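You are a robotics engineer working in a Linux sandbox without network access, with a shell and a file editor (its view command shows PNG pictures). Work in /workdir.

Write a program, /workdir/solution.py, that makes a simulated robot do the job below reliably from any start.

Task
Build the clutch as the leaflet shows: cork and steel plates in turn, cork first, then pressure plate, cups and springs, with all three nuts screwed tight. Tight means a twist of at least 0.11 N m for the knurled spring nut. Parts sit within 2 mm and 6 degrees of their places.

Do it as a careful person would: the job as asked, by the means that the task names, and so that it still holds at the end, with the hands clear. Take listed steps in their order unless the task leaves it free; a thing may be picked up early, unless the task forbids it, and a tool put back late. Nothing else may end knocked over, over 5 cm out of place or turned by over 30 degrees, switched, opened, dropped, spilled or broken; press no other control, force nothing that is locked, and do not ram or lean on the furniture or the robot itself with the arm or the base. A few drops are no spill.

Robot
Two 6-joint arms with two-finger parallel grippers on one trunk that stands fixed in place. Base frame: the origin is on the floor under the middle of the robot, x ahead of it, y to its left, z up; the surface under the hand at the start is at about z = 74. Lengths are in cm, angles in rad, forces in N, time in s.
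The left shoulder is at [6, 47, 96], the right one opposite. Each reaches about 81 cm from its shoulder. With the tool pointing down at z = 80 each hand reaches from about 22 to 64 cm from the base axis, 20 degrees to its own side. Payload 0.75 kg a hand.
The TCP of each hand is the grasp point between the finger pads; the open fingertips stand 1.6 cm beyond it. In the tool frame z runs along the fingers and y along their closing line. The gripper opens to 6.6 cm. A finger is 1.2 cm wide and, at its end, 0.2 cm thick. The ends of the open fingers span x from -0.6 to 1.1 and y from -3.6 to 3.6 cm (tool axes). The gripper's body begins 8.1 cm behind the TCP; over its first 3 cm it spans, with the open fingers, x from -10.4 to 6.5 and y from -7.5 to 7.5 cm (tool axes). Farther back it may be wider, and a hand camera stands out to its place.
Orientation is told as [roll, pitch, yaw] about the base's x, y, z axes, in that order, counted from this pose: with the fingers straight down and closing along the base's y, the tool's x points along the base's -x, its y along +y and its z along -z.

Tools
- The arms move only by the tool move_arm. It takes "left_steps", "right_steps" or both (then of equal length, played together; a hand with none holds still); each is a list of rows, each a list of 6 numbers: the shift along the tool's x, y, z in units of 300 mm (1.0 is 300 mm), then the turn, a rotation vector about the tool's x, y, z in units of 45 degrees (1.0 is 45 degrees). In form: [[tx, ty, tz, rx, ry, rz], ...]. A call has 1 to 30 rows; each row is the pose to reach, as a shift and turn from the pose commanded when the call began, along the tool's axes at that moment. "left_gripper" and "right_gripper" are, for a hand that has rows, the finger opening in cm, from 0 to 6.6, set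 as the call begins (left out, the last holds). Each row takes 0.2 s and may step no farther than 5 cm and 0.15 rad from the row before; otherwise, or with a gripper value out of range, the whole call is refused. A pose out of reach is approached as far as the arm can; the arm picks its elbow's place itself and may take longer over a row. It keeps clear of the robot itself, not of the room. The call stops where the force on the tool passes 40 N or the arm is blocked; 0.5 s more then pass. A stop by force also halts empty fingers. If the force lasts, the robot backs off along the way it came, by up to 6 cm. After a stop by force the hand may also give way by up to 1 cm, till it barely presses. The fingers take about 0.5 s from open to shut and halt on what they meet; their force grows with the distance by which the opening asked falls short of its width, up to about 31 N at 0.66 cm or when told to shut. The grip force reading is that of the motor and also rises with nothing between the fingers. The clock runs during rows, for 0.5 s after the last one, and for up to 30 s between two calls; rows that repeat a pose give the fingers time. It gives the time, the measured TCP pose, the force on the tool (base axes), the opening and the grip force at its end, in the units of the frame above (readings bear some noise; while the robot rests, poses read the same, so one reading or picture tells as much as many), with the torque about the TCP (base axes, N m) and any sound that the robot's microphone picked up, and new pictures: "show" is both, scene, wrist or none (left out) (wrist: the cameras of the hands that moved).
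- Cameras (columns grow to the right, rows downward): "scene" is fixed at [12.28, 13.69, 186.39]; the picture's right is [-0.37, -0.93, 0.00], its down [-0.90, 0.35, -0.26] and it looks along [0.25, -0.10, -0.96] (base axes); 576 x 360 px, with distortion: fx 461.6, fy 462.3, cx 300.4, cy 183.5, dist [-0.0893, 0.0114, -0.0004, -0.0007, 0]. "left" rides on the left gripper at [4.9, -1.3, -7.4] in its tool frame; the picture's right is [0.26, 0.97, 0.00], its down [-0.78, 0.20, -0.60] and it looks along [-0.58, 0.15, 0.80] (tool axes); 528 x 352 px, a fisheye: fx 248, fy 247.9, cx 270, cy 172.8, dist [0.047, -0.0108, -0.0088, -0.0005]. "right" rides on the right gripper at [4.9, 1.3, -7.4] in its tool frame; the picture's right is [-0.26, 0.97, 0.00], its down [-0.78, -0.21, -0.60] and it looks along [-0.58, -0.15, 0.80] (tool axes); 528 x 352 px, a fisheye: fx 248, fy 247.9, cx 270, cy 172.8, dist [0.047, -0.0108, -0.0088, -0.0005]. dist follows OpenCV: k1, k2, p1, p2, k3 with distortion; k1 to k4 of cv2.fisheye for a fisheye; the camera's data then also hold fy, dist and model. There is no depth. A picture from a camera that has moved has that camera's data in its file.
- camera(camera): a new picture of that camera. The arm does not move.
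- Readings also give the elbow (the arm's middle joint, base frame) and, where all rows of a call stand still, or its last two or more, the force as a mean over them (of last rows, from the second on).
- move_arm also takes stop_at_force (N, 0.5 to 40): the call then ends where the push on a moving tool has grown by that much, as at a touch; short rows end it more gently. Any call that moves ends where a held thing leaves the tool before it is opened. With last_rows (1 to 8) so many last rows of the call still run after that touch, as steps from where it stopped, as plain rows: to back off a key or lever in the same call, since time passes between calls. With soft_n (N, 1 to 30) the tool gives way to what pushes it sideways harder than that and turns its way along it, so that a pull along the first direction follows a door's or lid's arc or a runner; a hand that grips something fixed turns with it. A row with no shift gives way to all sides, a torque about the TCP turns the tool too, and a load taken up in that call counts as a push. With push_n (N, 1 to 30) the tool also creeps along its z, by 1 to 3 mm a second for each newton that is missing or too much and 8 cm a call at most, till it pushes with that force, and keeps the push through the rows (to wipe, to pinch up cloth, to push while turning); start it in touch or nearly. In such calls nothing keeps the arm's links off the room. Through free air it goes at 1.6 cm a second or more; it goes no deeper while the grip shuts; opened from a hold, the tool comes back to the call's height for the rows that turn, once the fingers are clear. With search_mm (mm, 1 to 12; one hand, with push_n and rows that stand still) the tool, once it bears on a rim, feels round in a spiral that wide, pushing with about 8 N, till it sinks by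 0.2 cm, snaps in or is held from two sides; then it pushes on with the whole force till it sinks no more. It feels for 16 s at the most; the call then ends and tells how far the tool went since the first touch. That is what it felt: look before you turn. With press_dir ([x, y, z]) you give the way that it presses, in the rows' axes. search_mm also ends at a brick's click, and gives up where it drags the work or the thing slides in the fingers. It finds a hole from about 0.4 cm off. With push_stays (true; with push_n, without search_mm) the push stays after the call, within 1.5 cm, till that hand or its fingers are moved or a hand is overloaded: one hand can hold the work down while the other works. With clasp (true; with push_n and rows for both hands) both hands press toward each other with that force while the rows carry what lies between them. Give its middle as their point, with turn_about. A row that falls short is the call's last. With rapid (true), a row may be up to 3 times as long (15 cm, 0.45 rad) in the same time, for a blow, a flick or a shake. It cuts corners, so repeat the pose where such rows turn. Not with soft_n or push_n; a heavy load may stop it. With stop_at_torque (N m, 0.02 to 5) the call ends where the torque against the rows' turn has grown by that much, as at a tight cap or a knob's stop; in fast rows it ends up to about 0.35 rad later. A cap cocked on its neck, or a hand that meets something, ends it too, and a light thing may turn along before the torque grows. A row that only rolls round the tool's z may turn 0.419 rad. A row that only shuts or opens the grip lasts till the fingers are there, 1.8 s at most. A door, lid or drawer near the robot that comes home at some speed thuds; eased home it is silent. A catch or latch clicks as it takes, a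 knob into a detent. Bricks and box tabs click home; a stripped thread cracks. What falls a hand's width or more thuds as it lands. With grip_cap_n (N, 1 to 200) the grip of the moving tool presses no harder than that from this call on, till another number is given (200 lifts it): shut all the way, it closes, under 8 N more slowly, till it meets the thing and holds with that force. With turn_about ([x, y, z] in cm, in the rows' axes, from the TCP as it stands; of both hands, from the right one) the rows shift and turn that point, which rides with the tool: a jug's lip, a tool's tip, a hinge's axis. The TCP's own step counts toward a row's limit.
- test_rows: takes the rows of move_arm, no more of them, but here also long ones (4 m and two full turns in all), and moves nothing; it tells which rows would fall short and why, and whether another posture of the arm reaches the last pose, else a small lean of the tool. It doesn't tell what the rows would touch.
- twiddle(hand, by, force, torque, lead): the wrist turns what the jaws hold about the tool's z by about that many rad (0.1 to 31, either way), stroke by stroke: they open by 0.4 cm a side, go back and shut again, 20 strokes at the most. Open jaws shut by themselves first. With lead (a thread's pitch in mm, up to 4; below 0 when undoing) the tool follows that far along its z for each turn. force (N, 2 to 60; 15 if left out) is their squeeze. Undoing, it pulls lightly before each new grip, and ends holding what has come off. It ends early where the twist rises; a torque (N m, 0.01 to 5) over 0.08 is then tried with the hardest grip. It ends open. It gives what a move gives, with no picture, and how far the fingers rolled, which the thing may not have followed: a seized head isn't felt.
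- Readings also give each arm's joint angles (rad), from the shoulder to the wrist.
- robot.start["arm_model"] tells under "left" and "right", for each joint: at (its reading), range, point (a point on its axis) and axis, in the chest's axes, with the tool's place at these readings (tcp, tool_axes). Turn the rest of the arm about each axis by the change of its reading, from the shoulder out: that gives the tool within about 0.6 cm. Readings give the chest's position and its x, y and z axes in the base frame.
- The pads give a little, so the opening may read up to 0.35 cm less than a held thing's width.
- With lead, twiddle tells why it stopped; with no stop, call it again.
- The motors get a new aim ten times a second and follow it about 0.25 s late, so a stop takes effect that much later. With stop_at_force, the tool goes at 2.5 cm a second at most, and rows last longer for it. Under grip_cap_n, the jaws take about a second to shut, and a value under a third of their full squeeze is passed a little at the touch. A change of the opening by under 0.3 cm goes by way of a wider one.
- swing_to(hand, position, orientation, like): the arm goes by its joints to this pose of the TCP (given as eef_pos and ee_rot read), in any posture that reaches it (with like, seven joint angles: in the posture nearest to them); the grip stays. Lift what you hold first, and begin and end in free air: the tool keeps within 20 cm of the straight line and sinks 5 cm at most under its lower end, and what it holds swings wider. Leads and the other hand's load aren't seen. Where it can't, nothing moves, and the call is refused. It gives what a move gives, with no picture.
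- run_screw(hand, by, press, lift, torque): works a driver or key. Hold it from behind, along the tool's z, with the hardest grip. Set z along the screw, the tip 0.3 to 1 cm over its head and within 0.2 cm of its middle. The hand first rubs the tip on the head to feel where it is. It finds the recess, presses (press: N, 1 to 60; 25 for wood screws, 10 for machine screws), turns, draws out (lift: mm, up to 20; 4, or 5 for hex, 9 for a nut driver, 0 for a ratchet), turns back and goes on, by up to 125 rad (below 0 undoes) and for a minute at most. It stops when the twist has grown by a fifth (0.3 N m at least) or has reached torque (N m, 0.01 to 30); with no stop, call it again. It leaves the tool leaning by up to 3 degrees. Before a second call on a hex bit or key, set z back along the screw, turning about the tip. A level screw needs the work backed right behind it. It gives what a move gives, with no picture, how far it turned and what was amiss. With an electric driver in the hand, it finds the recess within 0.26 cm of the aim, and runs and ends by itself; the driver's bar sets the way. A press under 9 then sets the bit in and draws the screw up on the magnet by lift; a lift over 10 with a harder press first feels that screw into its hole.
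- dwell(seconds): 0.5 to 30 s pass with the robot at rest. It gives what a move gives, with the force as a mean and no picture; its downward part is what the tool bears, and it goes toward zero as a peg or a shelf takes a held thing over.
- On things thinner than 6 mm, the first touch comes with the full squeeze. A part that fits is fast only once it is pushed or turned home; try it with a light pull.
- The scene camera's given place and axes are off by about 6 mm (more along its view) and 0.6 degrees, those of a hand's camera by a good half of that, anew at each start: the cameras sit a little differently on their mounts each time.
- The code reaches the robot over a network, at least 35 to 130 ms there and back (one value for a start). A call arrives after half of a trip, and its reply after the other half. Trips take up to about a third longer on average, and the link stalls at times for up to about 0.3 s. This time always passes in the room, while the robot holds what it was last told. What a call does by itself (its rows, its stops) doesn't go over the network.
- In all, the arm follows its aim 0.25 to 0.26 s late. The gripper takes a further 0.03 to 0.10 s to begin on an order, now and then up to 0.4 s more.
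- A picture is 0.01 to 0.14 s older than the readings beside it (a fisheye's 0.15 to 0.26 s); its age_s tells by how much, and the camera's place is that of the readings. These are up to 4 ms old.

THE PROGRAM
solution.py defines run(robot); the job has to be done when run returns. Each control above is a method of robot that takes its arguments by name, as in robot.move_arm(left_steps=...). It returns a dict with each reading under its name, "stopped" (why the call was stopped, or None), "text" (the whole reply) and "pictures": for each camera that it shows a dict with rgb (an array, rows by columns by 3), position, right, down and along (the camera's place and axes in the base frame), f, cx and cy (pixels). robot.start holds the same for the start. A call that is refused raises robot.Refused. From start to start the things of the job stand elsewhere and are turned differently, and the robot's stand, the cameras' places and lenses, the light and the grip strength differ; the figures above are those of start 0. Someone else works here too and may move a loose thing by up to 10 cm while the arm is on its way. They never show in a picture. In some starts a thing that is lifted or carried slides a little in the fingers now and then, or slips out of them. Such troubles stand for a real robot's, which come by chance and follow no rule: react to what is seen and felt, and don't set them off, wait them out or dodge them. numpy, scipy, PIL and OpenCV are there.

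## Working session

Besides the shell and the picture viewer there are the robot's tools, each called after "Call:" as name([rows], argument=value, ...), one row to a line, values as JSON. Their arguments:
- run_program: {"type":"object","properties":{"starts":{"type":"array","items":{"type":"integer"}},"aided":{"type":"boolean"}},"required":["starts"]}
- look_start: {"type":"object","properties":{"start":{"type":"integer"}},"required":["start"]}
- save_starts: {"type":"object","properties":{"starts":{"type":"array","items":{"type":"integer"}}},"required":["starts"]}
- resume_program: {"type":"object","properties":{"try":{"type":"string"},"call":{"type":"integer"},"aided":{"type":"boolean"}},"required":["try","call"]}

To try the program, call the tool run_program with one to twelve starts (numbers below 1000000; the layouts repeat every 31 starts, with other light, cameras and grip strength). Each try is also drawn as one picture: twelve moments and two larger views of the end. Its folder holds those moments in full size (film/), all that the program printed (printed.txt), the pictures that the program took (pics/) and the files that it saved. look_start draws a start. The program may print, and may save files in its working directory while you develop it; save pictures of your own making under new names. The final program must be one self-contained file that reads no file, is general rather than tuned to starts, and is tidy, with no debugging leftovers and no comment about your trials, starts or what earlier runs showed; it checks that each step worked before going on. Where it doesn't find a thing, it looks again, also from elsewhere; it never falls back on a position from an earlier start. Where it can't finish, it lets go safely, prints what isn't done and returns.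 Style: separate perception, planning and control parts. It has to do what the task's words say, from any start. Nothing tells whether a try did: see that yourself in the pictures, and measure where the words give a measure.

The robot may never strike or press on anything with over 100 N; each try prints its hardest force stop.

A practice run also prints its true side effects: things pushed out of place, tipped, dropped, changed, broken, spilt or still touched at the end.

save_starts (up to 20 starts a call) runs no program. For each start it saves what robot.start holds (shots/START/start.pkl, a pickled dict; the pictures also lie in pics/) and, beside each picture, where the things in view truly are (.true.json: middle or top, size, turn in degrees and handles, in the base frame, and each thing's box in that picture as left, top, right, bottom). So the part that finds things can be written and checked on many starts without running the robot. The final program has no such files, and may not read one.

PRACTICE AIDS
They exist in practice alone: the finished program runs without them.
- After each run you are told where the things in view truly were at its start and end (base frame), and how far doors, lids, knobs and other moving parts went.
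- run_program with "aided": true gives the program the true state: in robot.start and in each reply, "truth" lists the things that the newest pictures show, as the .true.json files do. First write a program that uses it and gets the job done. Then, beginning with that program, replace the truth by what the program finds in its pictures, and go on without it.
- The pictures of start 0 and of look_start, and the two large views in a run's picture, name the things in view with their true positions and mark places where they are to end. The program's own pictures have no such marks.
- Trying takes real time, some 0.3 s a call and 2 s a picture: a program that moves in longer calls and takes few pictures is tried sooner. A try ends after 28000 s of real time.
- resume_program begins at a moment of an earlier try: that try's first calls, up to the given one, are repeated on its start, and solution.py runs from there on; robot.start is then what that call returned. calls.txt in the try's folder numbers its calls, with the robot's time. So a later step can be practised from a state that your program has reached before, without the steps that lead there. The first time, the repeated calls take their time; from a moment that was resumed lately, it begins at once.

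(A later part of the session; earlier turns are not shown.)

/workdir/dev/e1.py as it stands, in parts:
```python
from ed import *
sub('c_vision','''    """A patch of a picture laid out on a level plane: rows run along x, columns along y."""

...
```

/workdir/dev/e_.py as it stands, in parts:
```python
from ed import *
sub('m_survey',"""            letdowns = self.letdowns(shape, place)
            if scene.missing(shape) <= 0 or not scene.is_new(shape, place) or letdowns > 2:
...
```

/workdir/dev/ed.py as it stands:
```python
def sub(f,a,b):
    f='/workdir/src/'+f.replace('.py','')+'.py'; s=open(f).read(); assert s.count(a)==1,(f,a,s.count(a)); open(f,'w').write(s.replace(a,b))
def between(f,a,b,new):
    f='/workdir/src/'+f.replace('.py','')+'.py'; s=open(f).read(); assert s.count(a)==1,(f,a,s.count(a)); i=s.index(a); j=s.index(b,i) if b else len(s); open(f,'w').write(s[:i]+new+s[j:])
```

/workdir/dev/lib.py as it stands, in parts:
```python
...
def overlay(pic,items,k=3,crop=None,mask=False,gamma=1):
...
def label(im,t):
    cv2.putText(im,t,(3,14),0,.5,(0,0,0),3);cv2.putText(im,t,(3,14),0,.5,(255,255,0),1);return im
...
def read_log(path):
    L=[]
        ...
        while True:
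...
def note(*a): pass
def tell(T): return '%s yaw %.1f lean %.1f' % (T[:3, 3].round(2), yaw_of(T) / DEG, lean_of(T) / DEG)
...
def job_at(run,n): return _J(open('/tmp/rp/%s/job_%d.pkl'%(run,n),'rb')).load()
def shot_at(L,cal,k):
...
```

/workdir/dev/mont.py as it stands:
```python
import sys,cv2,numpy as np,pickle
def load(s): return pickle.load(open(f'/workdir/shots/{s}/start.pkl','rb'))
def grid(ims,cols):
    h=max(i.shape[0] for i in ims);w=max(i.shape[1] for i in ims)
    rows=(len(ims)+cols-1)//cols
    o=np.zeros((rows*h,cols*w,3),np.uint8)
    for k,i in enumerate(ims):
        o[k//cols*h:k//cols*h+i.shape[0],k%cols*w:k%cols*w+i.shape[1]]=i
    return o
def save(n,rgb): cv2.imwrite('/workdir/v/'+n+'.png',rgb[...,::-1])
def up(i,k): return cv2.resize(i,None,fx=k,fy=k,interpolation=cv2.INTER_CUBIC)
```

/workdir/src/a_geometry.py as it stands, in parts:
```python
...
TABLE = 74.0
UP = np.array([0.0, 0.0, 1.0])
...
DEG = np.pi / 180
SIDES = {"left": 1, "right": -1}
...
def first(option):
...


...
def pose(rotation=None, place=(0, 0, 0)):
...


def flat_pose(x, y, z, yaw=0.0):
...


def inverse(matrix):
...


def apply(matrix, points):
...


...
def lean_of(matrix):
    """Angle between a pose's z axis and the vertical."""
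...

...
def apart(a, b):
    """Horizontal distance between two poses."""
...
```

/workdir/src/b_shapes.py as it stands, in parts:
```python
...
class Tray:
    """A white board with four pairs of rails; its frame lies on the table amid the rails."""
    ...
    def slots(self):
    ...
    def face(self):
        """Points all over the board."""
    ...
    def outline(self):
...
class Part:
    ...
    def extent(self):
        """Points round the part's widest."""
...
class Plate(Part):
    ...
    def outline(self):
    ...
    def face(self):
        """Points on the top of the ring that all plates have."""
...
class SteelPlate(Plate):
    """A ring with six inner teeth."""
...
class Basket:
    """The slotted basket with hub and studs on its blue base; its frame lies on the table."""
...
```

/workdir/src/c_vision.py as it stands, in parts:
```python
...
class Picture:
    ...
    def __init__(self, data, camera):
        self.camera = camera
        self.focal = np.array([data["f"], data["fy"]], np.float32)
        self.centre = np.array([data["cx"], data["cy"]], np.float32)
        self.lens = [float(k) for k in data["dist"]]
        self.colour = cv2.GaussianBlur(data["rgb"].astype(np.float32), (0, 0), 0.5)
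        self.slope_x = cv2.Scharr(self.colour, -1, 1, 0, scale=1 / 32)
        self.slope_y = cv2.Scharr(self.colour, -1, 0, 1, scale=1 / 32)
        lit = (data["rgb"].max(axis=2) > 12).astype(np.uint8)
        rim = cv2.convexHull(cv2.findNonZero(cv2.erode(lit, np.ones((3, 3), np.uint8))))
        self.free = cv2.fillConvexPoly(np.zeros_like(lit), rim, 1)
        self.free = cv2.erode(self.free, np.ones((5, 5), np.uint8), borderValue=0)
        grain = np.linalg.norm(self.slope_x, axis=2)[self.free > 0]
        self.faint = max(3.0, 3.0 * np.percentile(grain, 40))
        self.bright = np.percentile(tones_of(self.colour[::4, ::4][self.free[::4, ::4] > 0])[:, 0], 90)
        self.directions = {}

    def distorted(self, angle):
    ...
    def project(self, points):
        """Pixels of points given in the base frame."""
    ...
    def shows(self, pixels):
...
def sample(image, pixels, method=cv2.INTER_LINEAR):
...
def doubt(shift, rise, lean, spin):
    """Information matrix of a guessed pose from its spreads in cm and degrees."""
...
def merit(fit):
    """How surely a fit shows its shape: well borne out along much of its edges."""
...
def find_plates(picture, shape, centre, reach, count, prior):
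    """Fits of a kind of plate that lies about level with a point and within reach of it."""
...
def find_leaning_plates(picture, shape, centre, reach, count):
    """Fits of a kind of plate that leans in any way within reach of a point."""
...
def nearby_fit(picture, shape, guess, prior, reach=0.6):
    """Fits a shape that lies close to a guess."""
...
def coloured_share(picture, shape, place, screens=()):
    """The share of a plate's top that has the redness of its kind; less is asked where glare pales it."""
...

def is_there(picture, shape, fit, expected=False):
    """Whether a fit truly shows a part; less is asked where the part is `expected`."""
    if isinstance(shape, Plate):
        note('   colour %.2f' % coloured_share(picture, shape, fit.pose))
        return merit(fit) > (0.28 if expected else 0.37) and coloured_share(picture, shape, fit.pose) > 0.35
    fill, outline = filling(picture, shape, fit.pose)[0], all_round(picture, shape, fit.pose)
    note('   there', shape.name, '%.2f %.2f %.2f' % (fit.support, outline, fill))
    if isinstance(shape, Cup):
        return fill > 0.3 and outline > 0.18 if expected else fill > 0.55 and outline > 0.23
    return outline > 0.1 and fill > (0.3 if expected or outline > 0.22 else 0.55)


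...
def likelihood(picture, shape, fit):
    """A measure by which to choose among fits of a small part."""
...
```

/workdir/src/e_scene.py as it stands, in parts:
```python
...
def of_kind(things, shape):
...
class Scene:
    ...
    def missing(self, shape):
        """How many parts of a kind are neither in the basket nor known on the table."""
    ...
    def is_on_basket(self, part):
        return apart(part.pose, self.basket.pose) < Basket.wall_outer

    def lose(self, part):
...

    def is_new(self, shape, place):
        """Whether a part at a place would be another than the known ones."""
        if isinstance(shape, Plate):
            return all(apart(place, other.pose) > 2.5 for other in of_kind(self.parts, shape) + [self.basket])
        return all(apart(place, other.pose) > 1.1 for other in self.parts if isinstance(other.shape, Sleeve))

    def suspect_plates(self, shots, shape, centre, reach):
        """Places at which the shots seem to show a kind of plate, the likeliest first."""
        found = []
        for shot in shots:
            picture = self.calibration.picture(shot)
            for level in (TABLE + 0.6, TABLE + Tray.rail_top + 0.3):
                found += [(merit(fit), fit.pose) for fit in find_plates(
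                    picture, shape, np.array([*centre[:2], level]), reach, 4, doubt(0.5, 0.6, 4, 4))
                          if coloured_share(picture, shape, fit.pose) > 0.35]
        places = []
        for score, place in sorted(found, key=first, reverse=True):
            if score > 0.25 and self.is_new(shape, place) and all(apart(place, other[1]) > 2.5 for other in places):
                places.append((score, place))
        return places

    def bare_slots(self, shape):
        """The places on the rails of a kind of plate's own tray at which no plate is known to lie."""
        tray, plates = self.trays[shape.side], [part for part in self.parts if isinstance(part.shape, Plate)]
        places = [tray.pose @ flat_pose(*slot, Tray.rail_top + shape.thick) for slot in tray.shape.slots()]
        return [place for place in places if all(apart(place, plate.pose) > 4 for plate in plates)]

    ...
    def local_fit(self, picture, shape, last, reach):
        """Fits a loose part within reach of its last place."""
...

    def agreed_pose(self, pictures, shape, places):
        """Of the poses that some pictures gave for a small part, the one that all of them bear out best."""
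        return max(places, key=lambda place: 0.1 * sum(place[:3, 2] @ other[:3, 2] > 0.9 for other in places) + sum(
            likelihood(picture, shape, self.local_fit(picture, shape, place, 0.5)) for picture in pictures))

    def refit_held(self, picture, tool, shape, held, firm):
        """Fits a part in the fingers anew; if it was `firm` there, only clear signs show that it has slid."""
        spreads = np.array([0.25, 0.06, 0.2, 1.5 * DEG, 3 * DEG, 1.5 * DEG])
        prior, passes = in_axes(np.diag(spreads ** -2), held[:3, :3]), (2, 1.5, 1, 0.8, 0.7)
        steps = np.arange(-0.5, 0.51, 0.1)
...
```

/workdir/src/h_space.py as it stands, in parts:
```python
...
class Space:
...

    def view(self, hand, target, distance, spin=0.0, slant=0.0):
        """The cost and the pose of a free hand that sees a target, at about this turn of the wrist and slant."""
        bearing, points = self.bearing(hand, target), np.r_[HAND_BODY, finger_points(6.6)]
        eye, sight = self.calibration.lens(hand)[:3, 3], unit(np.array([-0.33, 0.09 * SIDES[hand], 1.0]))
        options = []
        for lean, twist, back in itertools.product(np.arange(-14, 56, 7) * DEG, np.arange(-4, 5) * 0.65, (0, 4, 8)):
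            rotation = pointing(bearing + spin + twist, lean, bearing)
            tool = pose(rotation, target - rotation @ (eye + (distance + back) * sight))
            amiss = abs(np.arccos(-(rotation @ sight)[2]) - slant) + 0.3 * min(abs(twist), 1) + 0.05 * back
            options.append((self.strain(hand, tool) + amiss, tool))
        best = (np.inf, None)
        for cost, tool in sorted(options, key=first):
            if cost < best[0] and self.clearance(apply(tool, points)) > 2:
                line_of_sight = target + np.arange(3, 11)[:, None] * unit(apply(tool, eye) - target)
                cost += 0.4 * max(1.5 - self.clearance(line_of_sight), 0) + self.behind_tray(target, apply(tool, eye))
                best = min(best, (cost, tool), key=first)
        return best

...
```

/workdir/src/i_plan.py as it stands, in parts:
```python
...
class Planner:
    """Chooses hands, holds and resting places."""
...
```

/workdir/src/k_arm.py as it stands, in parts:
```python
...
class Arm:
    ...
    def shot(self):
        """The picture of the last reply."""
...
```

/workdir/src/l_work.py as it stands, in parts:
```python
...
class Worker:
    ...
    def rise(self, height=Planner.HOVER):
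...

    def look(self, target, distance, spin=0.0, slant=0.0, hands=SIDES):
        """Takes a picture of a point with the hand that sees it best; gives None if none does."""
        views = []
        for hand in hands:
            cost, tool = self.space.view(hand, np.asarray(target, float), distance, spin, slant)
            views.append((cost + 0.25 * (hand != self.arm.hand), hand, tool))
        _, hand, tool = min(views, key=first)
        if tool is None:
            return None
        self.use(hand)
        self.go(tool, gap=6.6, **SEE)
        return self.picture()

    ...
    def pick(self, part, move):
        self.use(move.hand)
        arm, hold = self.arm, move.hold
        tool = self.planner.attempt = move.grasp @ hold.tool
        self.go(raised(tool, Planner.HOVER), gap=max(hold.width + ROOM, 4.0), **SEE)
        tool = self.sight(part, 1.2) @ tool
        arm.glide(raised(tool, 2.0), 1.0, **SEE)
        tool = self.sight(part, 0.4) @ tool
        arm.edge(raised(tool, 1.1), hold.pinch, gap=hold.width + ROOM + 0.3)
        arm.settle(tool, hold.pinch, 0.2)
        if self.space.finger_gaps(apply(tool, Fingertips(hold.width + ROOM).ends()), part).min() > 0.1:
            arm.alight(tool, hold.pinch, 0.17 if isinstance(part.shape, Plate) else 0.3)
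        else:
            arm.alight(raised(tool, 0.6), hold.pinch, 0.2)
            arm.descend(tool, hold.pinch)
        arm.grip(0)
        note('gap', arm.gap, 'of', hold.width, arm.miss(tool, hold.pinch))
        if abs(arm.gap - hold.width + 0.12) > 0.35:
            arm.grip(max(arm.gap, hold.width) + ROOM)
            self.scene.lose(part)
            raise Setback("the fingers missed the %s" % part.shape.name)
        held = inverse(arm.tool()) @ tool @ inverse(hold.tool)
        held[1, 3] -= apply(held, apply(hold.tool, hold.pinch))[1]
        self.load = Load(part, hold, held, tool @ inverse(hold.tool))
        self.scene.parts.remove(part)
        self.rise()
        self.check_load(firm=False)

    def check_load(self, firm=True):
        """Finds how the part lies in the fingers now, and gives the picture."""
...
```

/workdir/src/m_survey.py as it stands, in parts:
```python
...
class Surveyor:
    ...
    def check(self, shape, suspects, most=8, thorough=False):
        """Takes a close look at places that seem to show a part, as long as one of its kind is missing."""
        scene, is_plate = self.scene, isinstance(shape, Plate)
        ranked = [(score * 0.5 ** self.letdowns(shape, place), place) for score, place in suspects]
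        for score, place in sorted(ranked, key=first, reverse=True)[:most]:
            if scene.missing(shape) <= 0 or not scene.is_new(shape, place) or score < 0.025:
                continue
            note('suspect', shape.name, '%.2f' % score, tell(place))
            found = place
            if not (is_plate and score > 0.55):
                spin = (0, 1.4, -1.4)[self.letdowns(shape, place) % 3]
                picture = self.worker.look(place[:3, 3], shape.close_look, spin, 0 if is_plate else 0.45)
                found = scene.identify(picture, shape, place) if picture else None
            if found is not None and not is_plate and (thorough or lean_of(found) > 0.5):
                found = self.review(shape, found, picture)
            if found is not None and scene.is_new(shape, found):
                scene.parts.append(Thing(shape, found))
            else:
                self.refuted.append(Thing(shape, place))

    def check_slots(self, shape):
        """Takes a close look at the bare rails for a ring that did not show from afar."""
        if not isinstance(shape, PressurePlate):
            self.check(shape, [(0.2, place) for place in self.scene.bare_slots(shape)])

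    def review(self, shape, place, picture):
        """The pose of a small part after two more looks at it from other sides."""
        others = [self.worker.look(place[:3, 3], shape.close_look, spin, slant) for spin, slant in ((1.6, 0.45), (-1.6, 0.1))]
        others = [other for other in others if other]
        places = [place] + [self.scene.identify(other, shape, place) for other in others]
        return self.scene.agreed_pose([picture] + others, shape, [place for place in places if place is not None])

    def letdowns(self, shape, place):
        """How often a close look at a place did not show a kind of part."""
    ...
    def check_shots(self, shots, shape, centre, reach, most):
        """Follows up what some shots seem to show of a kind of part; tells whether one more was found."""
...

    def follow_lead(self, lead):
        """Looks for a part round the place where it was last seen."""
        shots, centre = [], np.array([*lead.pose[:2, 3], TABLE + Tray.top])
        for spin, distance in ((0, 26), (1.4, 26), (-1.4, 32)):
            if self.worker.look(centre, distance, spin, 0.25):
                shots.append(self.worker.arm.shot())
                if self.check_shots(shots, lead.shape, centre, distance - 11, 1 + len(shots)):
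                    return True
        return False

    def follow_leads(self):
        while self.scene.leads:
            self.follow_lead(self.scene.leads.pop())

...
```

View /workdir/v/a.png

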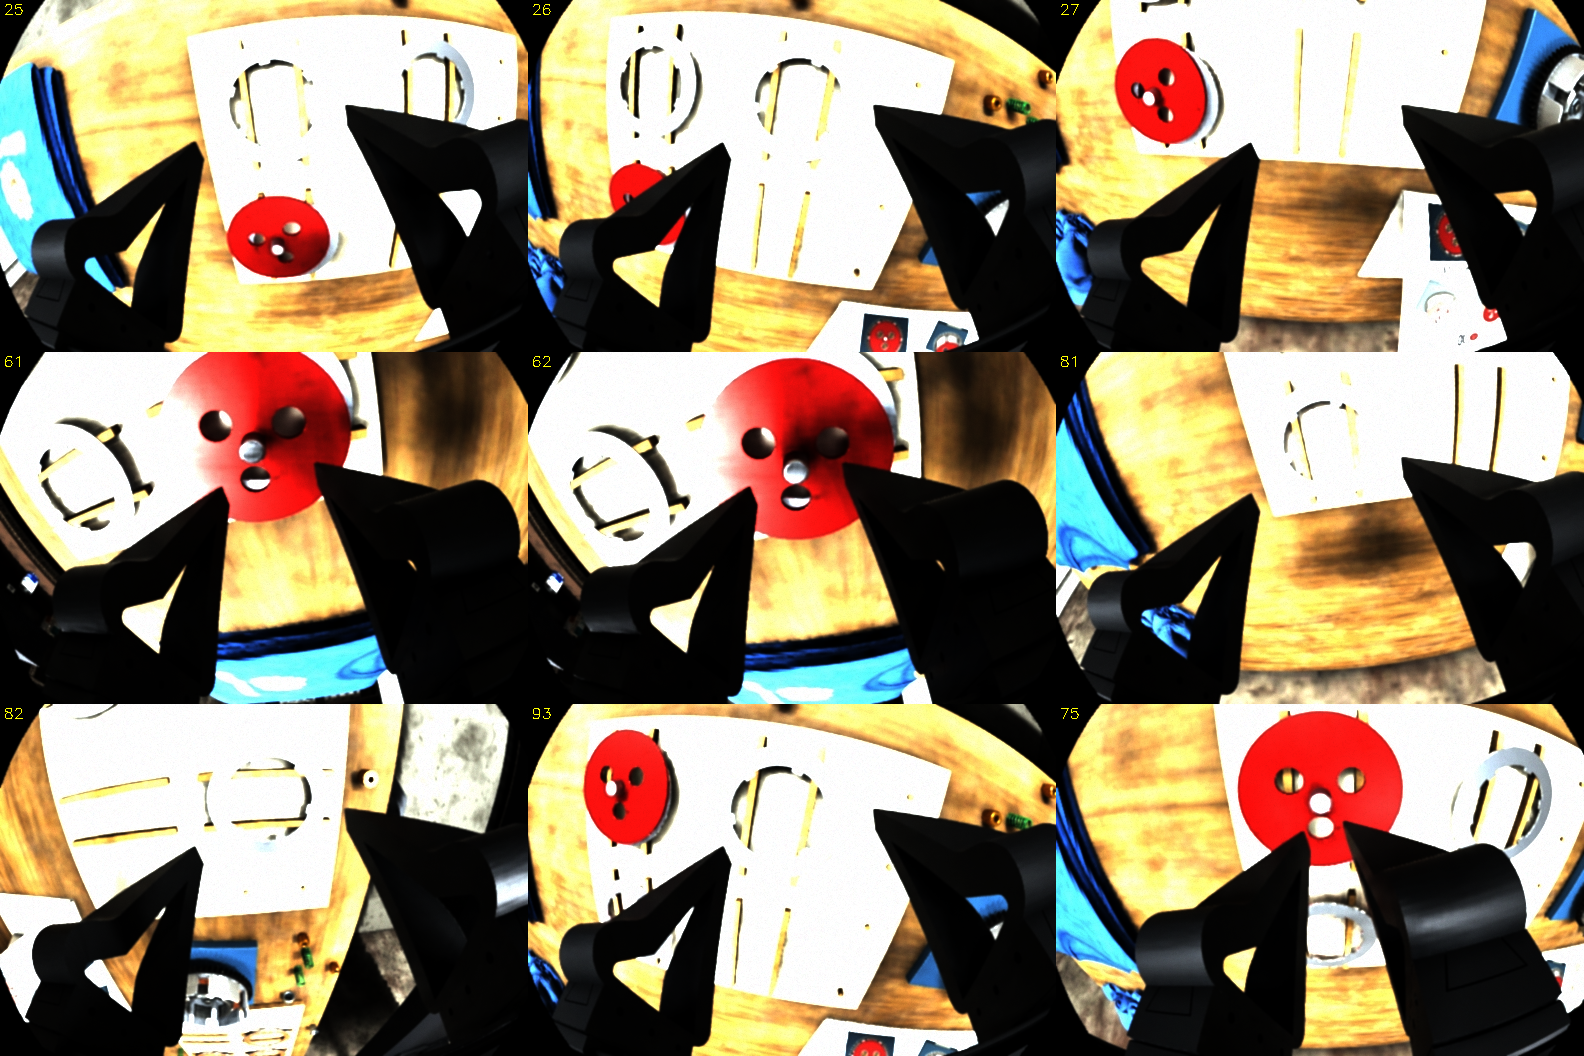

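```bash
cd /workdir/dev; python3 - <<'E'
from lib import *
L=read_log('029_start110')
d=L[25][2]['pictures']['right']['rgb'];p=d[60:100,320:360].reshape(-1,3);print(p.mean(0),p.std(0),np.percentile(p.min(1),[1,10,50]))
for s in (240,107,62):
    L=read_log('029_start%d'%s)
    for k in (9,10,16,17,18):
        for c,v in L[k][2].get('pictures',{}).items():
            b=cv2.GaussianBlur(v['rgb'].astype(np.float32),(0,0),.5).min(2); print(s,k,c,(b>246).mean().round(2),end=' | ')
    print()
E
cat ../src/k_arm.py | sed -n 1,228p; cat ../src/o_nut.py
```

```text
[254.55 254.57 254.57] [0.73 0.71 0.71] [252. 253. 255.]
240 9 left 0.0 | 240 10 left 0.0 | 240 16 right 0.14 | 240 17 right 0.25 | 240 18 right 0.21 | 
107 9 left 0.0 | 107 10 left 0.0 | 107 16 right 0.0 | 107 17 right 0.0 | 107 18 right 0.0 | 
62 9 left 0.0 | 62 10 left 0.0 | 62 16 right 0.0 | 62 17 right 0.01 | 62 18 right 0.05 | 
# --------------------------------------------------------------------------
# Control: one arm
# --------------------------------------------------------------------------

class Arm:
    """Moves one hand to true poses.

    A joint follows its aim only once that lies beyond the joint's friction (PLAY) and its
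    sag, so the aims are led by that much; `slack` is where each aim lies within the play.
    """

    PLAY = np.array([2.5, 5.0, 5.0, 1.5, 1.5, 4.0]) * 1e-3
    LOADED_PLAY = np.array([0.0, 0.011, 0.0, 0.0, 0.0, 0.0])
    LIGHT = np.array([0, 0, 0, 1, 1, 1])
    SAG = np.array([-0.022, -0.02, 0.0])
    ROW_SHIFT, ROW_TURN, MOST_ROWS = 4.0, 0.13, 30
    HAUL_LEAD, BLOCKING_FORCE = 0.003, 12.0

    def __init__(self, robot, hand, calibration):
        self.robot, self.hand, self.calibration = robot, hand, calibration
        self.linkage = calibration.linkage[hand]
        self.slack, self.lag = np.zeros(6), np.zeros(6)
        self.read(robot.start)

    def read(self, reply):
        self.joints = self.linkage.joints(read_tool(reply, self.hand))
        self.gap = reply[self.hand + "_finger_gap"]
        self.force, self.torque = (np.array(reply[self.hand + name]) for name in ("_contact_force", "_wrist_torque"))
        self.reply = reply

    def tool(self):
        return self.calibration.tool(self.hand, self.joints)

    def joints_for(self, tool):
        return self.calibration.joints(self.hand, tool, 0.15)

    def holds(self, width):
        """Whether something of about this width keeps the shut fingers apart."""
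        return max(width - 0.8, 0.5) < self.gap < width + 0.4

    def play(self, joints):
        return self.PLAY + self.LOADED_PLAY * self.linkage.levers(joints)[0]

    def aim(self, joints, slack):
        aim = joints + slack
        aim[Calibration.SAGGING] += self.SAG * self.linkage.levers(joints)
        return aim

    def aims(self, path):
        """The poses to command for passing through joint readings, and the readings and slack at the end."""
        slack, before = self.slack * self.LIGHT, self.joints
        poses = [self.linkage.forward(self.aim(self.joints, self.slack))]
        for joints in path:
            moving = np.abs(joints - before) > 4e-4
            slack = np.where(moving, self.play(joints) * np.sign(joints - before), slack)
            before = np.where(moving, joints, before)
            last, following = poses[-1], self.linkage.forward(self.aim(before, slack))
            step = step_between(last, following)
            count = 1 + int(max(np.linalg.norm(step[:3]) / 4.9, np.linalg.norm(step[3:]) / 0.147))
            poses += [blend(last, following, (k + 1) / count) for k in range(count)]
        return poses, before, slack

    def send(self, steps, gap=None, **options):
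        """Plays steps from the commanded pose, in cm and rad along the tool's axes."""
        rows = [list(np.r_[step[:3] / 30, step[3:] / (np.pi / 4)]) for step in np.array(steps, float)]
        if gap is not None:
            options[self.hand + "_gripper"] = float(np.clip(gap, 0, 6.6))
        try:
            self.read(self.robot.move_arm(**{self.hand + "_steps": rows}, **options))
        except self.robot.Refused as refusal:
            raise Setback("a move was refused: %s" % refusal) from refusal

    def follow(self, path, gap=None, rest=0, **options):
        """Passes through joint readings, one a row, and stays at the last for `rest` more rows."""
        poses, joints, slack = self.aims(path)
        if len(poses) - 1 + rest > self.MOST_ROWS:
            part = min(len(path) * 2 // 3, self.MOST_ROWS - 4)
            self.follow(path[:part], gap, **{**options, "show": "none"})
            return self.follow(path[part:], None, rest, **options)
        before, play = self.joints, self.play(joints)
        self.send([step_between(poses[0], aim) for aim in poses[1:] + poses[-1:] * rest], gap, **options)
        self.lag = slack + joints - self.joints
        driven = (np.abs(slack) > 0.9 * play) & (np.abs(self.joints - before) > 1.5e-3)
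        self.slack = np.clip(self.lag, -play, play)
        self.slack += 0.6 * driven * (slack - self.slack)
        self.heed_stop()

    def heed_block(self):
        """Notes that the last move fell short because the hand met something."""
        self.slack = self.lag

    def heed_stop(self):
        """A stop puts the aims where the joints are; any but the asked one on torque is a setback."""
        if self.reply["stopped"]:
            self.slack = self.joints - self.aim(self.joints, 0)
            if "left the tool" in self.reply["stopped"]:
                raise Slip("a part slipped out of the fingers")
            if "torque grew" not in self.reply["stopped"]:
                raise Setback(self.reply["stopped"])

    def roll(self, angle, pivot, stride=0.4, **options):
        """Turns the wrist alone, about a line along the fingers; this shakes the other joints to their aims."""
        count = 1 + int(abs(angle) / stride)
        self.send([np.r_[0, 0, 0, 0, 0, angle * (k + 1) / count] for k in range(count)],
                  turn_about=[float(pivot[0]), float(pivot[1]), 0.0], **options)
        self.slack = self.slack * np.exp(-(angle / 3) ** 2)
        self.slack[5] = np.sign(angle) * self.PLAY[5]
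        self.heed_stop()

    def swivel(self, angle, pivot, press=0.0, **options):
        """Turns the hand slowly clockwise about the vertical through a riding point, aiming lower by `press`."""
        shares, tool = np.linspace(0, 1, 2 + int(abs(angle) / 0.07))[1:], raised(self.tool(), -press)
        self.follow([self.joints_for(swivelled(tool, pivot, share * angle)) for share in shares], **options)

    def stir(self, tool, point, shifts, radii):
        """Circles a riding point about its place by the wrist, while the arm takes that place through shifts."""
        start, path = raised(self.tool(), self.miss(tool, point)[2]), []
        for k, (shift, radius) in enumerate(zip(shifts, radii)):
            path.append(self.nudged(self.joints_for(shifted(start, shift)), shifted(tool, shift + radius * heading(k)), point))
        self.follow(path)
        self.heed_block()

    def rows_for(self, start, end, stride):
        step = step_between(start, end)
        return 1 + int(max(np.linalg.norm(step[:3]) / stride, np.linalg.norm(step[3:]) / self.ROW_TURN))

    def glide(self, tool, stride=2.0, **options):
        """Goes straight to a pose."""
        start = self.tool()
        count = self.rows_for(start, tool, stride)
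        self.follow([self.joints_for(blend(start, tool, (k + 1) / count)) for k in range(count)], **options)

    def travel(self, waypoints, **options):
        """Goes through joint readings, easing in and out."""
        corners = np.array([self.joints] + list(waypoints))
        fine = np.concatenate([np.linspace(a, b, 20, endpoint=False) for a, b in zip(corners, corners[1:])]
                              + [corners[-1:]])
        tools = [self.linkage.forward(joints) for joints in fine]
        steps = np.array([step_between(a, b) for a, b in zip(tools, tools[1:])])
        costs = np.maximum(np.linalg.norm(steps[:, :3], axis=1) / self.ROW_SHIFT,
                           np.linalg.norm(steps[:, 3:], axis=1) / self.ROW_TURN) + 1e-9
        progress = np.r_[0, np.cumsum(costs)]
        count = int(progress[-1] + 3)
        pace = np.minimum(np.minimum(np.arange(count), np.arange(count)[::-1]) * 0.35 + 0.3, 1.0)
        marks = np.cumsum(pace) / pace.sum() * progress[-1]
        self.follow(np.array([np.interp(marks, progress, column) for column in fine.T]).T, **options)

    def miss(self, tool, point):
        """How far a point that rides with the tool is from where a pose would put it, and the turn about the vertical."""
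        return self.miss_at(self.joints, tool, point)

    def miss_at(self, joints, tool, point):
        now = self.calibration.tool(self.hand, joints)
        return np.r_[apply(tool, point) - apply(now, point), turn_vector(tool[:3, :3] @ now[:3, :3].T)[2]]

    def nudged(self, joints, tool, point):
        """Joint readings with the wrist so changed that a riding point is over its place."""
        joints = joints.copy()
        for _ in range(2):
            axes, pivots = (rows[3:] for rows in self.linkage.axes(joints + self.calibration.offsets(self.hand, joints)))
            answer = np.c_[np.cross(axes, apply(tool, point) - pivots)[:, :2], axes[:, 2]].T
            joints[3:] += np.linalg.solve(answer, self.miss_at(joints, tool, point)[[0, 1, 3]])
        return joints

    def edge(self, tool, point, stride=1.0, **options):
        """Brings a riding point to its place: the height by the arm, the rest by the wrist, which has little play."""
        rise = self.miss(tool, point)[2]
        joints = self.nudged(self.joints_for(raised(self.tool(), rise)) if abs(rise) > 0.12 else self.joints, tool, point)
        count = 1 + int(max(abs(rise) / stride, np.abs(joints - self.joints).max() / self.ROW_TURN))
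        self.follow(np.linspace(self.joints, joints, count + 1)[1:], **options)
        note('    edge %.2f' % rise, self.miss(tool, point))

    def descend(self, tool, point):
        """Lowers a riding point to its place in ever shorter steps; tells whether nothing stopped it short."""
        shortfall, surplus, blocked = 0.0, np.zeros(6), False
        for _ in range(5):
            left = -self.miss(tool, point)[2]
            if left < 0.13 or blocked:
                break
            aim = raised(tool, min(0.25 * left, 0.35) * (left > 0.2))
            self.edge(aim, point, 0.4)
            shortfall += max(-self.miss(aim, point)[2], 0)
            surplus += self.lag - self.slack
            blocked = shortfall > 0.7 or self.force[2] > self.BLOCKING_FORCE
        if blocked:
            self.slack = self.slack + surplus
        return self.miss(tool, point)[2] > -0.3

    def haul(self, shift):
        """Draws the basket along by aiming ever farther beyond it, most of all with the soft first joint; then eases off."""
        start, way, length, aimed = self.tool(), unit(shift), np.linalg.norm(shift), 0.0
        lead = np.r_[self.HAUL_LEAD * np.cross(start[:3, 3] - self.linkage.shoulder, way)[2], np.zeros(5)]
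        for _ in range(8):
            done = (self.tool() - start)[:3, 3] @ way
            note('haul %.2f of %.2f' % (done, aimed), (self.tool() - start)[:3, 3], lead[0], self.reply[self.hand + '_contact_force'], self.gap)
            if done > length - 0.3 or aimed > done + 3:
                break
            marks = np.linspace(aimed, aimed + min(length - done, 1.5), 7)[1:]
            self.follow([self.joints_for(shifted(start, mark * way)) + min(mark, 1) * lead for mark in marks], rest=1)
            self.heed_block()
            aimed = marks[-1]
        self.glide(shifted(self.tool(), -0.1 * way), rest=2)

    def alight(self, tool, point, within):
        """Comes down to a pose in free air, from above again if it sank too far."""
        for _ in range(3):
            self.descend(tool, point)
            self.settle(tool, point, 0.1, 2)
            if self.miss(tool, point)[2] < within:
                return
            self.edge(raised(tool, 0.1), point, 0.4)

    def settle(self, tool, point, within=0.07, tries=4):
        """Corrects the hand till the readings put a riding point over its place."""
        for _ in range(tries):
            miss = self.miss(tool, point)
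            if np.hypot(miss[0], miss[1]) < within and abs(miss[3]) < 0.012:
                return
            self.edge(raised(tool, -miss[2]), point)

    def grip(self, gap, **options):
        self.follow([self.joints], gap, rest=2, **options)

    def shot(self):
        """The picture of the last reply."""
        return Shot(self.hand, self.joints, self.gap, self.reply["pictures"][self.hand])


# --------------------------------------------------------------------------
# Control: screwing a nut on
# --------------------------------------------------------------------------

class NutRunner:
    """Starts a nut on its stud, runs it down by long rolls of the wrist and pulls it tight."""

    OPEN, LIFT = 2.6, 1.3
    TIGHT, PULL, AFTER_PULL = 0.112, 0.9, 0.4
    FREE_TURNS, TIGHT_TURNS, MOST_TURNS = 5.9, 7.2, 10

    def __init__(self, fitter):
        self.fitter, self.worker, self.scene, self.planner = fitter, fitter.worker, fitter.scene, fitter.planner
        self.turns = 0.0

    def catch(self, seat):
        """Stirs the held nut onto its stud and turns it; the thread has caught if the nut cannot be lifted then."""
        arm, foot = self.worker.arm, self.worker.load.foot()
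        tool = self.fitter.over_seat(seat, Basket.stud_top - 0.3)
        arm.descend(tool, foot)
        note('nut down', arm.miss(tool, foot))
        self.fitter.feel_in(tool)
        arm.swivel(Planner.FIRST_TURN, foot, 0.5)
        arm.heed_block()
        beside, tool = arm.miss(tool, foot)[2] > 0.75, arm.tool()
        note('nut turned', arm.miss(self.fitter.over_seat(seat, Basket.stud_top), foot), arm.torque)
        arm.glide(raised(tool, self.LIFT), 0.4, rest=1)
        note('nut lifted', arm.miss(tool, foot))
        if arm.miss(tool, foot)[2] < -0.5 * self.LIFT:
            return False
        arm.heed_block()
        arm.glide(tool)
        return not beside

    def start(self, seat):
        """Gets the held nut onto the thread of its stud."""
        fitter, self.turns = self.fitter, 0.0
        seat = fitter.bring(seat)
        for count in range(5):
            if count:
                fitter.back_off(seat, fitter.OVER_STUDS)
            if self.catch(seat):
                return fitter.leave(3.0)
        self.scene.basket_lost = True
        raise Setback("the nut's thread did not catch")

    def take_hold(self, seat, sweep, angle):
        """Shuts the fingers on the nut, with the wrist rolled by an angle from the middle of its stroke."""
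        worker, arm = self.worker, self.worker.arm

        def goal():
            return rolled(self.planner.nut_grip(arm.hand, seat, sweep), NUT_PINCH, angle)

        if np.linalg.norm(arm.miss(goal(), NUT_PINCH)[:3]) > 1.2:
            worker.go(raised(goal(), 3.0), gap=self.OPEN, **SEE)
        else:
            arm.grip(self.OPEN)
            arm.roll(arm.joints_for(goal())[5] - arm.joints[5], NUT_PINCH, show="wrist")
        note('  back', arm.miss(goal(), NUT_PINCH), true_near(Nut, self.scene.basket.pose @ seat.pose), true_near(Basket, self.scene.basket.pose))
        nut = Thing(seat.shape, self.scene.basket.pose @ seat.pose)
        if not self.scene.refit_basket(worker.picture(), [nut]) and arm.miss(goal(), NUT_PINCH)[2] < -1.2:
            self.scene.basket_lost = True
            raise Setback("the basket is not where it was")
        tool = goal()
        if arm.miss(tool, NUT_PINCH)[2] < -2:
            arm.glide(raised(tool, 1.8), 1.0)
            arm.settle(tool, NUT_PINCH, 0.15, 2)
        elif arm.tool()[:3, 2] @ tool[:3, 2] < np.cos(2.5 * DEG):
            arm.glide(tool, 1.0)
        for _ in range(2):
            if abs(arm.miss(tool, NUT_PINCH)[2]) > 0.25:
                arm.edge(tool, NUT_PINCH, 0.5)
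        arm.settle(tool, NUT_PINCH, 0.12, 2)
        arm.grip(0)
        note('  hold', arm.miss(tool, NUT_PINCH), 'gap', arm.gap, 'lean %.0f' % (180 - lean_of(tool) / DEG))
        if not 1.1 < arm.gap < 1.95:
            raise Setback("the fingers missed the nut on its stud")

    def spin(self, seat, most):
        """One long stroke of the wrist alone; gives its angle."""
        arm = self.worker.arm
        half = min(self.planner.nut_stroke(arm.hand, seat), most / 2)
        self.take_hold(seat, 0.0, -half)
        before = arm.joints[5]
        with suppress(Slip):
            arm.roll(2 * half, NUT_PINCH)
        note('spin %.2f of %.2f' % (arm.joints[5] - before, 2 * half), arm.reply['stopped'], arm.torque, arm.gap)
        return arm.joints[5] - before

    def pull(self, seat):
        """One short stroke truly about the stud, on till the pads slip; tells whether the twist was enough."""
        arm = self.worker.arm
        self.take_hold(seat, -(self.PULL + self.AFTER_PULL) / 2, 0.0)
        before = yaw_of(arm.tool() @ pose(DOWNWARD))
        tight = False
        with suppress(Slip):
            arm.swivel(self.PULL, NUT_PINCH, stop_at_torque=self.TIGHT)
            tight = bool(arm.reply["stopped"]) or arm.torque[2] > self.TIGHT
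            note('pull %.2f' % wrap(before - yaw_of(arm.tool() @ pose(DOWNWARD))), bool(arm.reply['stopped']), arm.torque, arm.gap)
            arm.swivel(self.AFTER_PULL, NUT_PINCH)
            tight = tight or arm.torque[2] > self.TIGHT
            note('after', arm.torque, arm.gap)
        return tight

    def tighten(self, seat):
        """Turns a started nut till it was felt to be tight three times; tells whether it was."""
        worker, tight = self.worker, 0
        worker.use(self.planner.nut_hand(seat))
        try:
            while self.turns < self.FREE_TURNS - 0.1:
                self.turns += self.spin(seat, 2 * np.pi * (self.FREE_TURNS - self.turns)) / (2 * np.pi)
                note('turns %.2f' % self.turns)
            while self.turns < (self.TIGHT_TURNS if tight >= 3 else self.MOST_TURNS):
                tight = tight + 1 if self.pull(seat) else max(tight - 0.5, 0)
                self.turns += (self.PULL + self.AFTER_PULL) / (2 * np.pi)
                note('turns %.2f' % self.turns, tight)
        finally:
            worker.arm.grip(self.OPEN)
            worker.rise()
        note('NUT DONE', true_near(Nut, self.scene.basket.pose @ seat.pose), true_near(Basket, self.scene.basket.pose))
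        return tight >= 3
```

```bash
cd /workdir/dev; cat > e2.py <<'E'
from ed import *
# burnt-out plates
sub('c_vision','''        self.directions = {}
''','''        self.burnt = cv2.erode((self.colour.min(axis=2) > 247).astype(np.uint8), np.ones((5, 5), np.uint8))
        self.directions = {}
''')
sub('c_vision','''def is_there(''','''def plate_merit(picture, shape, fit):
    """The merit of a plate's fit, with allowance for edges that cannot show where the picture is burnt out."""
    burnt = sample(picture.burnt, picture.project(apply(fit.pose, shape.outline()[0])), cv2.INTER_NEAREST)
    return merit(fit) / (1 - 0.8 * burnt.mean())


def is_there(''')
sub('c_vision','''return merit(fit) > (0.28 if expected else 0.37) and coloured_share(picture, shape, fit.pose) > 0.35''',
'''return (plate_merit(picture, shape, fit) > (0.28 if expected else 0.37)
                and coloured_share(picture, shape, fit.pose) > 0.35)''')
sub('c_vision','''note('   colour %.2f' % coloured_share(picture, shape, fit.pose))
        return (plate''','''note('   colour %.2f merit %.2f' % (coloured_share(picture, shape, fit.pose), plate_merit(picture, shape, fit)))
        return (plate''')
# scene
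sub('e_scene','''        return apart(part.pose, self.basket.pose) < Basket.wall_outer
''','''        """Whether a part lies on the basket, or may lean on it."""
        return apart(part.pose, self.basket.pose) < Basket.wall_outer + part.shape.size * isinstance(part.shape, Plate)
''')
between('e_scene','    def is_new(','    def bare_slots(','''    def is_new(self, shape, place):
        """Whether a part at a place would be another than the known ones, and than those drawn on the leaflet."""
        if self.leaflet.shape.distance(apply(inverse(self.leaflet.pose), place[:3, 3])) < 0:
            return False
        if isinstance(shape, Plate):
            others = of_kind(self.parts, shape) + [self.basket] * bool(lean_of(place) < 12 * DEG)
            return all(apart(place, other.pose) > 2.5 for other in others)
        return all(apart(place, other.pose) > 1.1 for other in self.parts if isinstance(other.shape, Sleeve))

    def suspect_plates(self, shots, shape, centre, reach, leaning=False):
        """Places at which the shots seem to show a kind of plate, level or leaning, the likeliest first."""
        found, places = [], []
        for picture in map(self.calibration.picture, shots):
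            if leaning:
                fits = find_leaning_plates(picture, shape, np.array([*centre[:2], TABLE + Basket.floor]), reach, 5)
            else:
                fits = [fit for level in (TABLE + 0.6, TABLE + Tray.rail_top + 0.3) for fit in find_plates(
                    picture, shape, np.array([*centre[:2], level]), reach, 4, doubt(0.5, 0.6, 4, 4))]
            found += [(merit(fit), fit.pose) for fit in fits if coloured_share(picture, shape, fit.pose) > 0.35]
        for score, place in sorted(found, key=first, reverse=True):
            if score > 0.25 and self.is_new(shape, place) and all(apart(place, other[1]) > 2.5 for other in places):
                places.append((score, place))
        return places

''')
sub('e_scene','''    def agreed_pose(self, pictures, shape, places):
        """Of the poses that some pictures gave for a small part, the one that all of them bear out best."""
        return max(places, key=lambda place: 0.1 * sum(place[:3, 2] @ other[:3, 2] > 0.9 for other in places) + sum(
            likelihood(picture, shape, self.local_fit(picture, shape, place, 0.5)) for picture in pictures))
''','''    def agreed_pose(self, pictures, shape, places):
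        """Of the poses that some pictures gave for a small part, the one that they bear out best; None if only one does."""
        fits = [[self.local_fit(picture, shape, place, 0.5) for picture in pictures] for place in places]
        best = np.argmax([0.1 * sum(place[:3, 2] @ other[:3, 2] > 0.9 for other in places)
                          + sum(likelihood(picture, shape, fit) for picture, fit in zip(pictures, row))
                          for place, row in zip(places, fits)])
        witnesses = sum(is_there(picture, shape, fit, expected=True) for picture, fit in zip(pictures, fits[best]))
        return places[best] if witnesses >= min(2, len(pictures)) else None
''')
# looks
sub('h_space','''    def view(self, hand, target, distance, spin=0.0, slant=0.0):
        """The cost and the pose of a free hand that sees a target, at about this turn of the wrist and slant."""''',
'''    def view(self, hand, target, distance, spin, slant, facing):
        """The cost and the pose of a free hand that sees a target, at about this turn of the wrist and slant to its face."""''')
sub('h_space','abs(np.arccos(-(rotation @ sight)[2]) - slant)','abs(np.arccos(np.clip(-facing @ rotation @ sight, -1, 1)) - slant)')
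sub('l_work','slant=0.0, hands=SIDES):','slant=0.0, facing=UP, hands=SIDES):')
sub('l_work','distance, spin, slant)','distance, spin, slant, facing)')
sub('m_survey','''                spin = (0, 1.4, -1.4)[self.letdowns(shape, place) % 3]
                picture = self.worker.look(place[:3, 3], shape.close_look, spin, 0 if is_plate else 0.45)
''','''                picture = self.look_closely(shape, place)
''')
sub('m_survey','''    def check_slots(''','''    def look_closely(self, shape, place):
        """A picture of a place, from another side after each letdown; a plate is first seen face on, then aslant."""
        count = self.letdowns(shape, place)
        slant, facing = (0.65 * (count % 3 > 0), place[:3, 2]) if isinstance(shape, Plate) else (0.45, UP)
        return self.worker.look(place[:3, 3], shape.close_look, (0, 1.4, -1.4)[count % 3], slant, facing)

    def check_slots(''')
sub('m_survey','"""The pose of a small part after two more looks at it from other sides."""','"""The pose of a small part after two more looks at it from other sides, or None if these do not show it."""')
between('m_survey','    def follow_lead(','    def follow_leads(','''    def check_leaning(self, shot, shape, centre):
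        """Follows up what a shot seems to show of a plate that leans on something; tells whether one was found."""
        before = self.scene.missing(shape)
        self.check(shape, self.scene.suspect_plates([shot], shape, centre, 11, leaning=True), 2)
        return self.scene.missing(shape) < before

    def follow_lead(self, lead):
        """Looks for a part round the place where it was last seen."""
        shots, shape, centre = [], lead.shape, np.array([*lead.pose[:2, 3], TABLE + Tray.top])
        for spin, distance, slant in ((0, 26, 0.1), (1.4, 26, 0.3), (-1.4, 32, 0.3)):
            if self.scene.missing(shape) > 0 and self.worker.look(centre, distance, spin, slant):
                shots.append(self.worker.arm.shot())
                if (self.check_shots(shots, shape, centre, distance - 11, 1 + len(shots))
                        or isinstance(shape, Plate) and self.check_leaning(shots[-1], shape, centre)):
                    return True
        return False

''')
# work
sub('l_work','''        self.scene.parts.remove(part)
        self.rise()
        self.check_load(firm=False)''','''        self.scene.parts.remove(part)
        foot = apply(part.pose, part.shape.extent())[:, 2].min()
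        self.rise(max(Planner.HOVER, (TABLE + Basket.stud_top + 1 - foot) * self.scene.is_on_basket(part)))
        self.check_load(firm=False)''')
E
python3 e2.py; cat > y2.py <<'E'
from lib import *
run='029_start110';J=job_at(run,70);L=read_log(run);sc=J.scene;cal=sc.calibration
S=[sc.trays['right'].pose@flat_pose(*s,Tray.rail_top+.2) for s in Tray(-1).slots()]
ims=[]
for k in (25,26,27,61,62,75,81,82,83,93):
    pic=cal.picture(shot_at(L,cal,k));it=[]
    for p in S:
        if pic.shows(pic.project(apply(p,SteelPlate().face()))).mean()<.6: continue
        fits=[nearby_fit(pic,SteelPlate(),p,doubt(.5,.5,3,4),1.)]+find_plates(pic,SteelPlate(),p[:3,3],1.5,2,doubt(.5,.5,4,4))
        f=max(fits,key=merit);it.append((SteelPlate(),f.pose))
        print(k,p[:2,3].round(),tell(f.pose),'%.2f %.2f'%(merit(f),plate_merit(pic,SteelPlate(),f)),np.array([merit(f) for f in fits]))
    if it: ims.append(label(overlay(pic,it,1,gamma=3),str(k)))
save('a',grid(ims,3))
J=job_at('029_start215',333);sc=J.scene
for p in ([68.74,23.99,74.87],[67.38,-11.61,74.93],[67.7,25.2,74.9]): print(sc.leaflet.shape.distance(apply(inverse(sc.leaflet.pose),np.array(p))))
E
python3 y2.py
```

```text
25 [ 47. -41.] [ 47.65 -40.68  75.83] yaw 6.0 lean 1.3 0.20 0.45 [0.2]
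25 [ 47. -27.] [ 47.37 -26.59  76.03] yaw 3.3 lean 4.1 0.29 0.35 [0.29 0.28 0.16]
25 [ 61. -40.] [ 60.37 -41.33  76.82] yaw -2.3 lean 0.7 0.35 0.35 [0.35 0.35 0.17]
26 [ 47. -41.] [ 47.77 -40.75  76.16] yaw 5.6 lean 0.3 0.28 0.40 [0.21 0.28 0.16]
26 [ 47. -27.] [ 47.45 -26.9   76.09] yaw 1.1 lean 1.6 0.13 0.29 [0.13]
26 [ 61. -27.] [ 63.19 -19.9   76.29] yaw -0.0 lean 9.4 0.10 0.19 [0.08 0.1  0.09]
27 [ 61. -40.] [ 60.79 -41.07  76.88] yaw 22.5 lean 2.3 0.36 0.36 [0.36 0.36 0.17]
27 [ 61. -27.] [ 59.99 -27.78  76.98] yaw 2.1 lean 0.3 0.05 0.13 [0.05]
61 [ 47. -41.] [ 47.58 -40.65  76.01] yaw 6.2 lean 0.3 0.22 0.39 [0.22 0.12 0.13]
61 [ 61. -40.] [ 60.81 -41.3   76.78] yaw 6.5 lean 1.3 0.23 0.26 [0.23 0.12 0.12]
62 [ 47. -41.] [ 47.56 -40.64  76.1 ] yaw 6.6 lean 0.4 0.23 0.37 [0.23 0.16 0.23]
62 [ 61. -40.] [ 60.76 -41.3   76.9 ] yaw -1.7 lean 0.1 0.28 0.31 [0.28 0.09 0.14]
75 [ 47. -41.] [ 47.12 -40.84  76.76] yaw -28.7 lean 0.3 0.37 0.37 [0.37 0.37 0.1 ]
75 [ 47. -27.] [ 47.29 -26.65  75.9 ] yaw 1.5 lean 1.0 0.36 0.40 [0.36 0.34 0.14]
81 [ 61. -40.] [ 62.3  -41.41  77.02] yaw 1.6 lean 2.5 0.08 0.16 [0.08]
81 [ 61. -27.] [ 60.3  -26.18  77.01] yaw 1.9 lean 0.7 0.06 0.12 [0.06]
82 [ 47. -27.] [ 47.41 -26.71  76.08] yaw 5.0 lean 0.9 0.12 0.24 [0.12]
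82 [ 61. -27.] [ 62.64 -20.11  76.53] yaw -22.5 lean 1.7 0.11 0.14 [0.08 0.11 0.11]
83 [ 47. -27.] [ 47.51 -26.76  76.25] yaw -13.5 lean 0.7 0.24 0.34 [0.16 0.16 0.24]
83 [ 61. -27.] [ 64.21 -32.53  76.38] yaw 1.2 lean 2.5 0.11 0.15 [0.06 0.11]
93 [ 47. -41.] [ 47.26 -40.66  76.85] yaw 3.5 lean 1.7 0.34 0.34 [0.34 0.34 0.16]
93 [ 47. -27.] [ 47.43 -26.88  76.37] yaw 0.3 lean 4.8 0.13 0.28 [0.13]
93 [ 61. -27.] [ 57.52 -33.24  76.16] yaw 27.0 lean 1.3 0.17 0.19 [0.1  0.17 0.15]
-1.715714936186404
-1.7073053075402462
-0.7599939474827127
```

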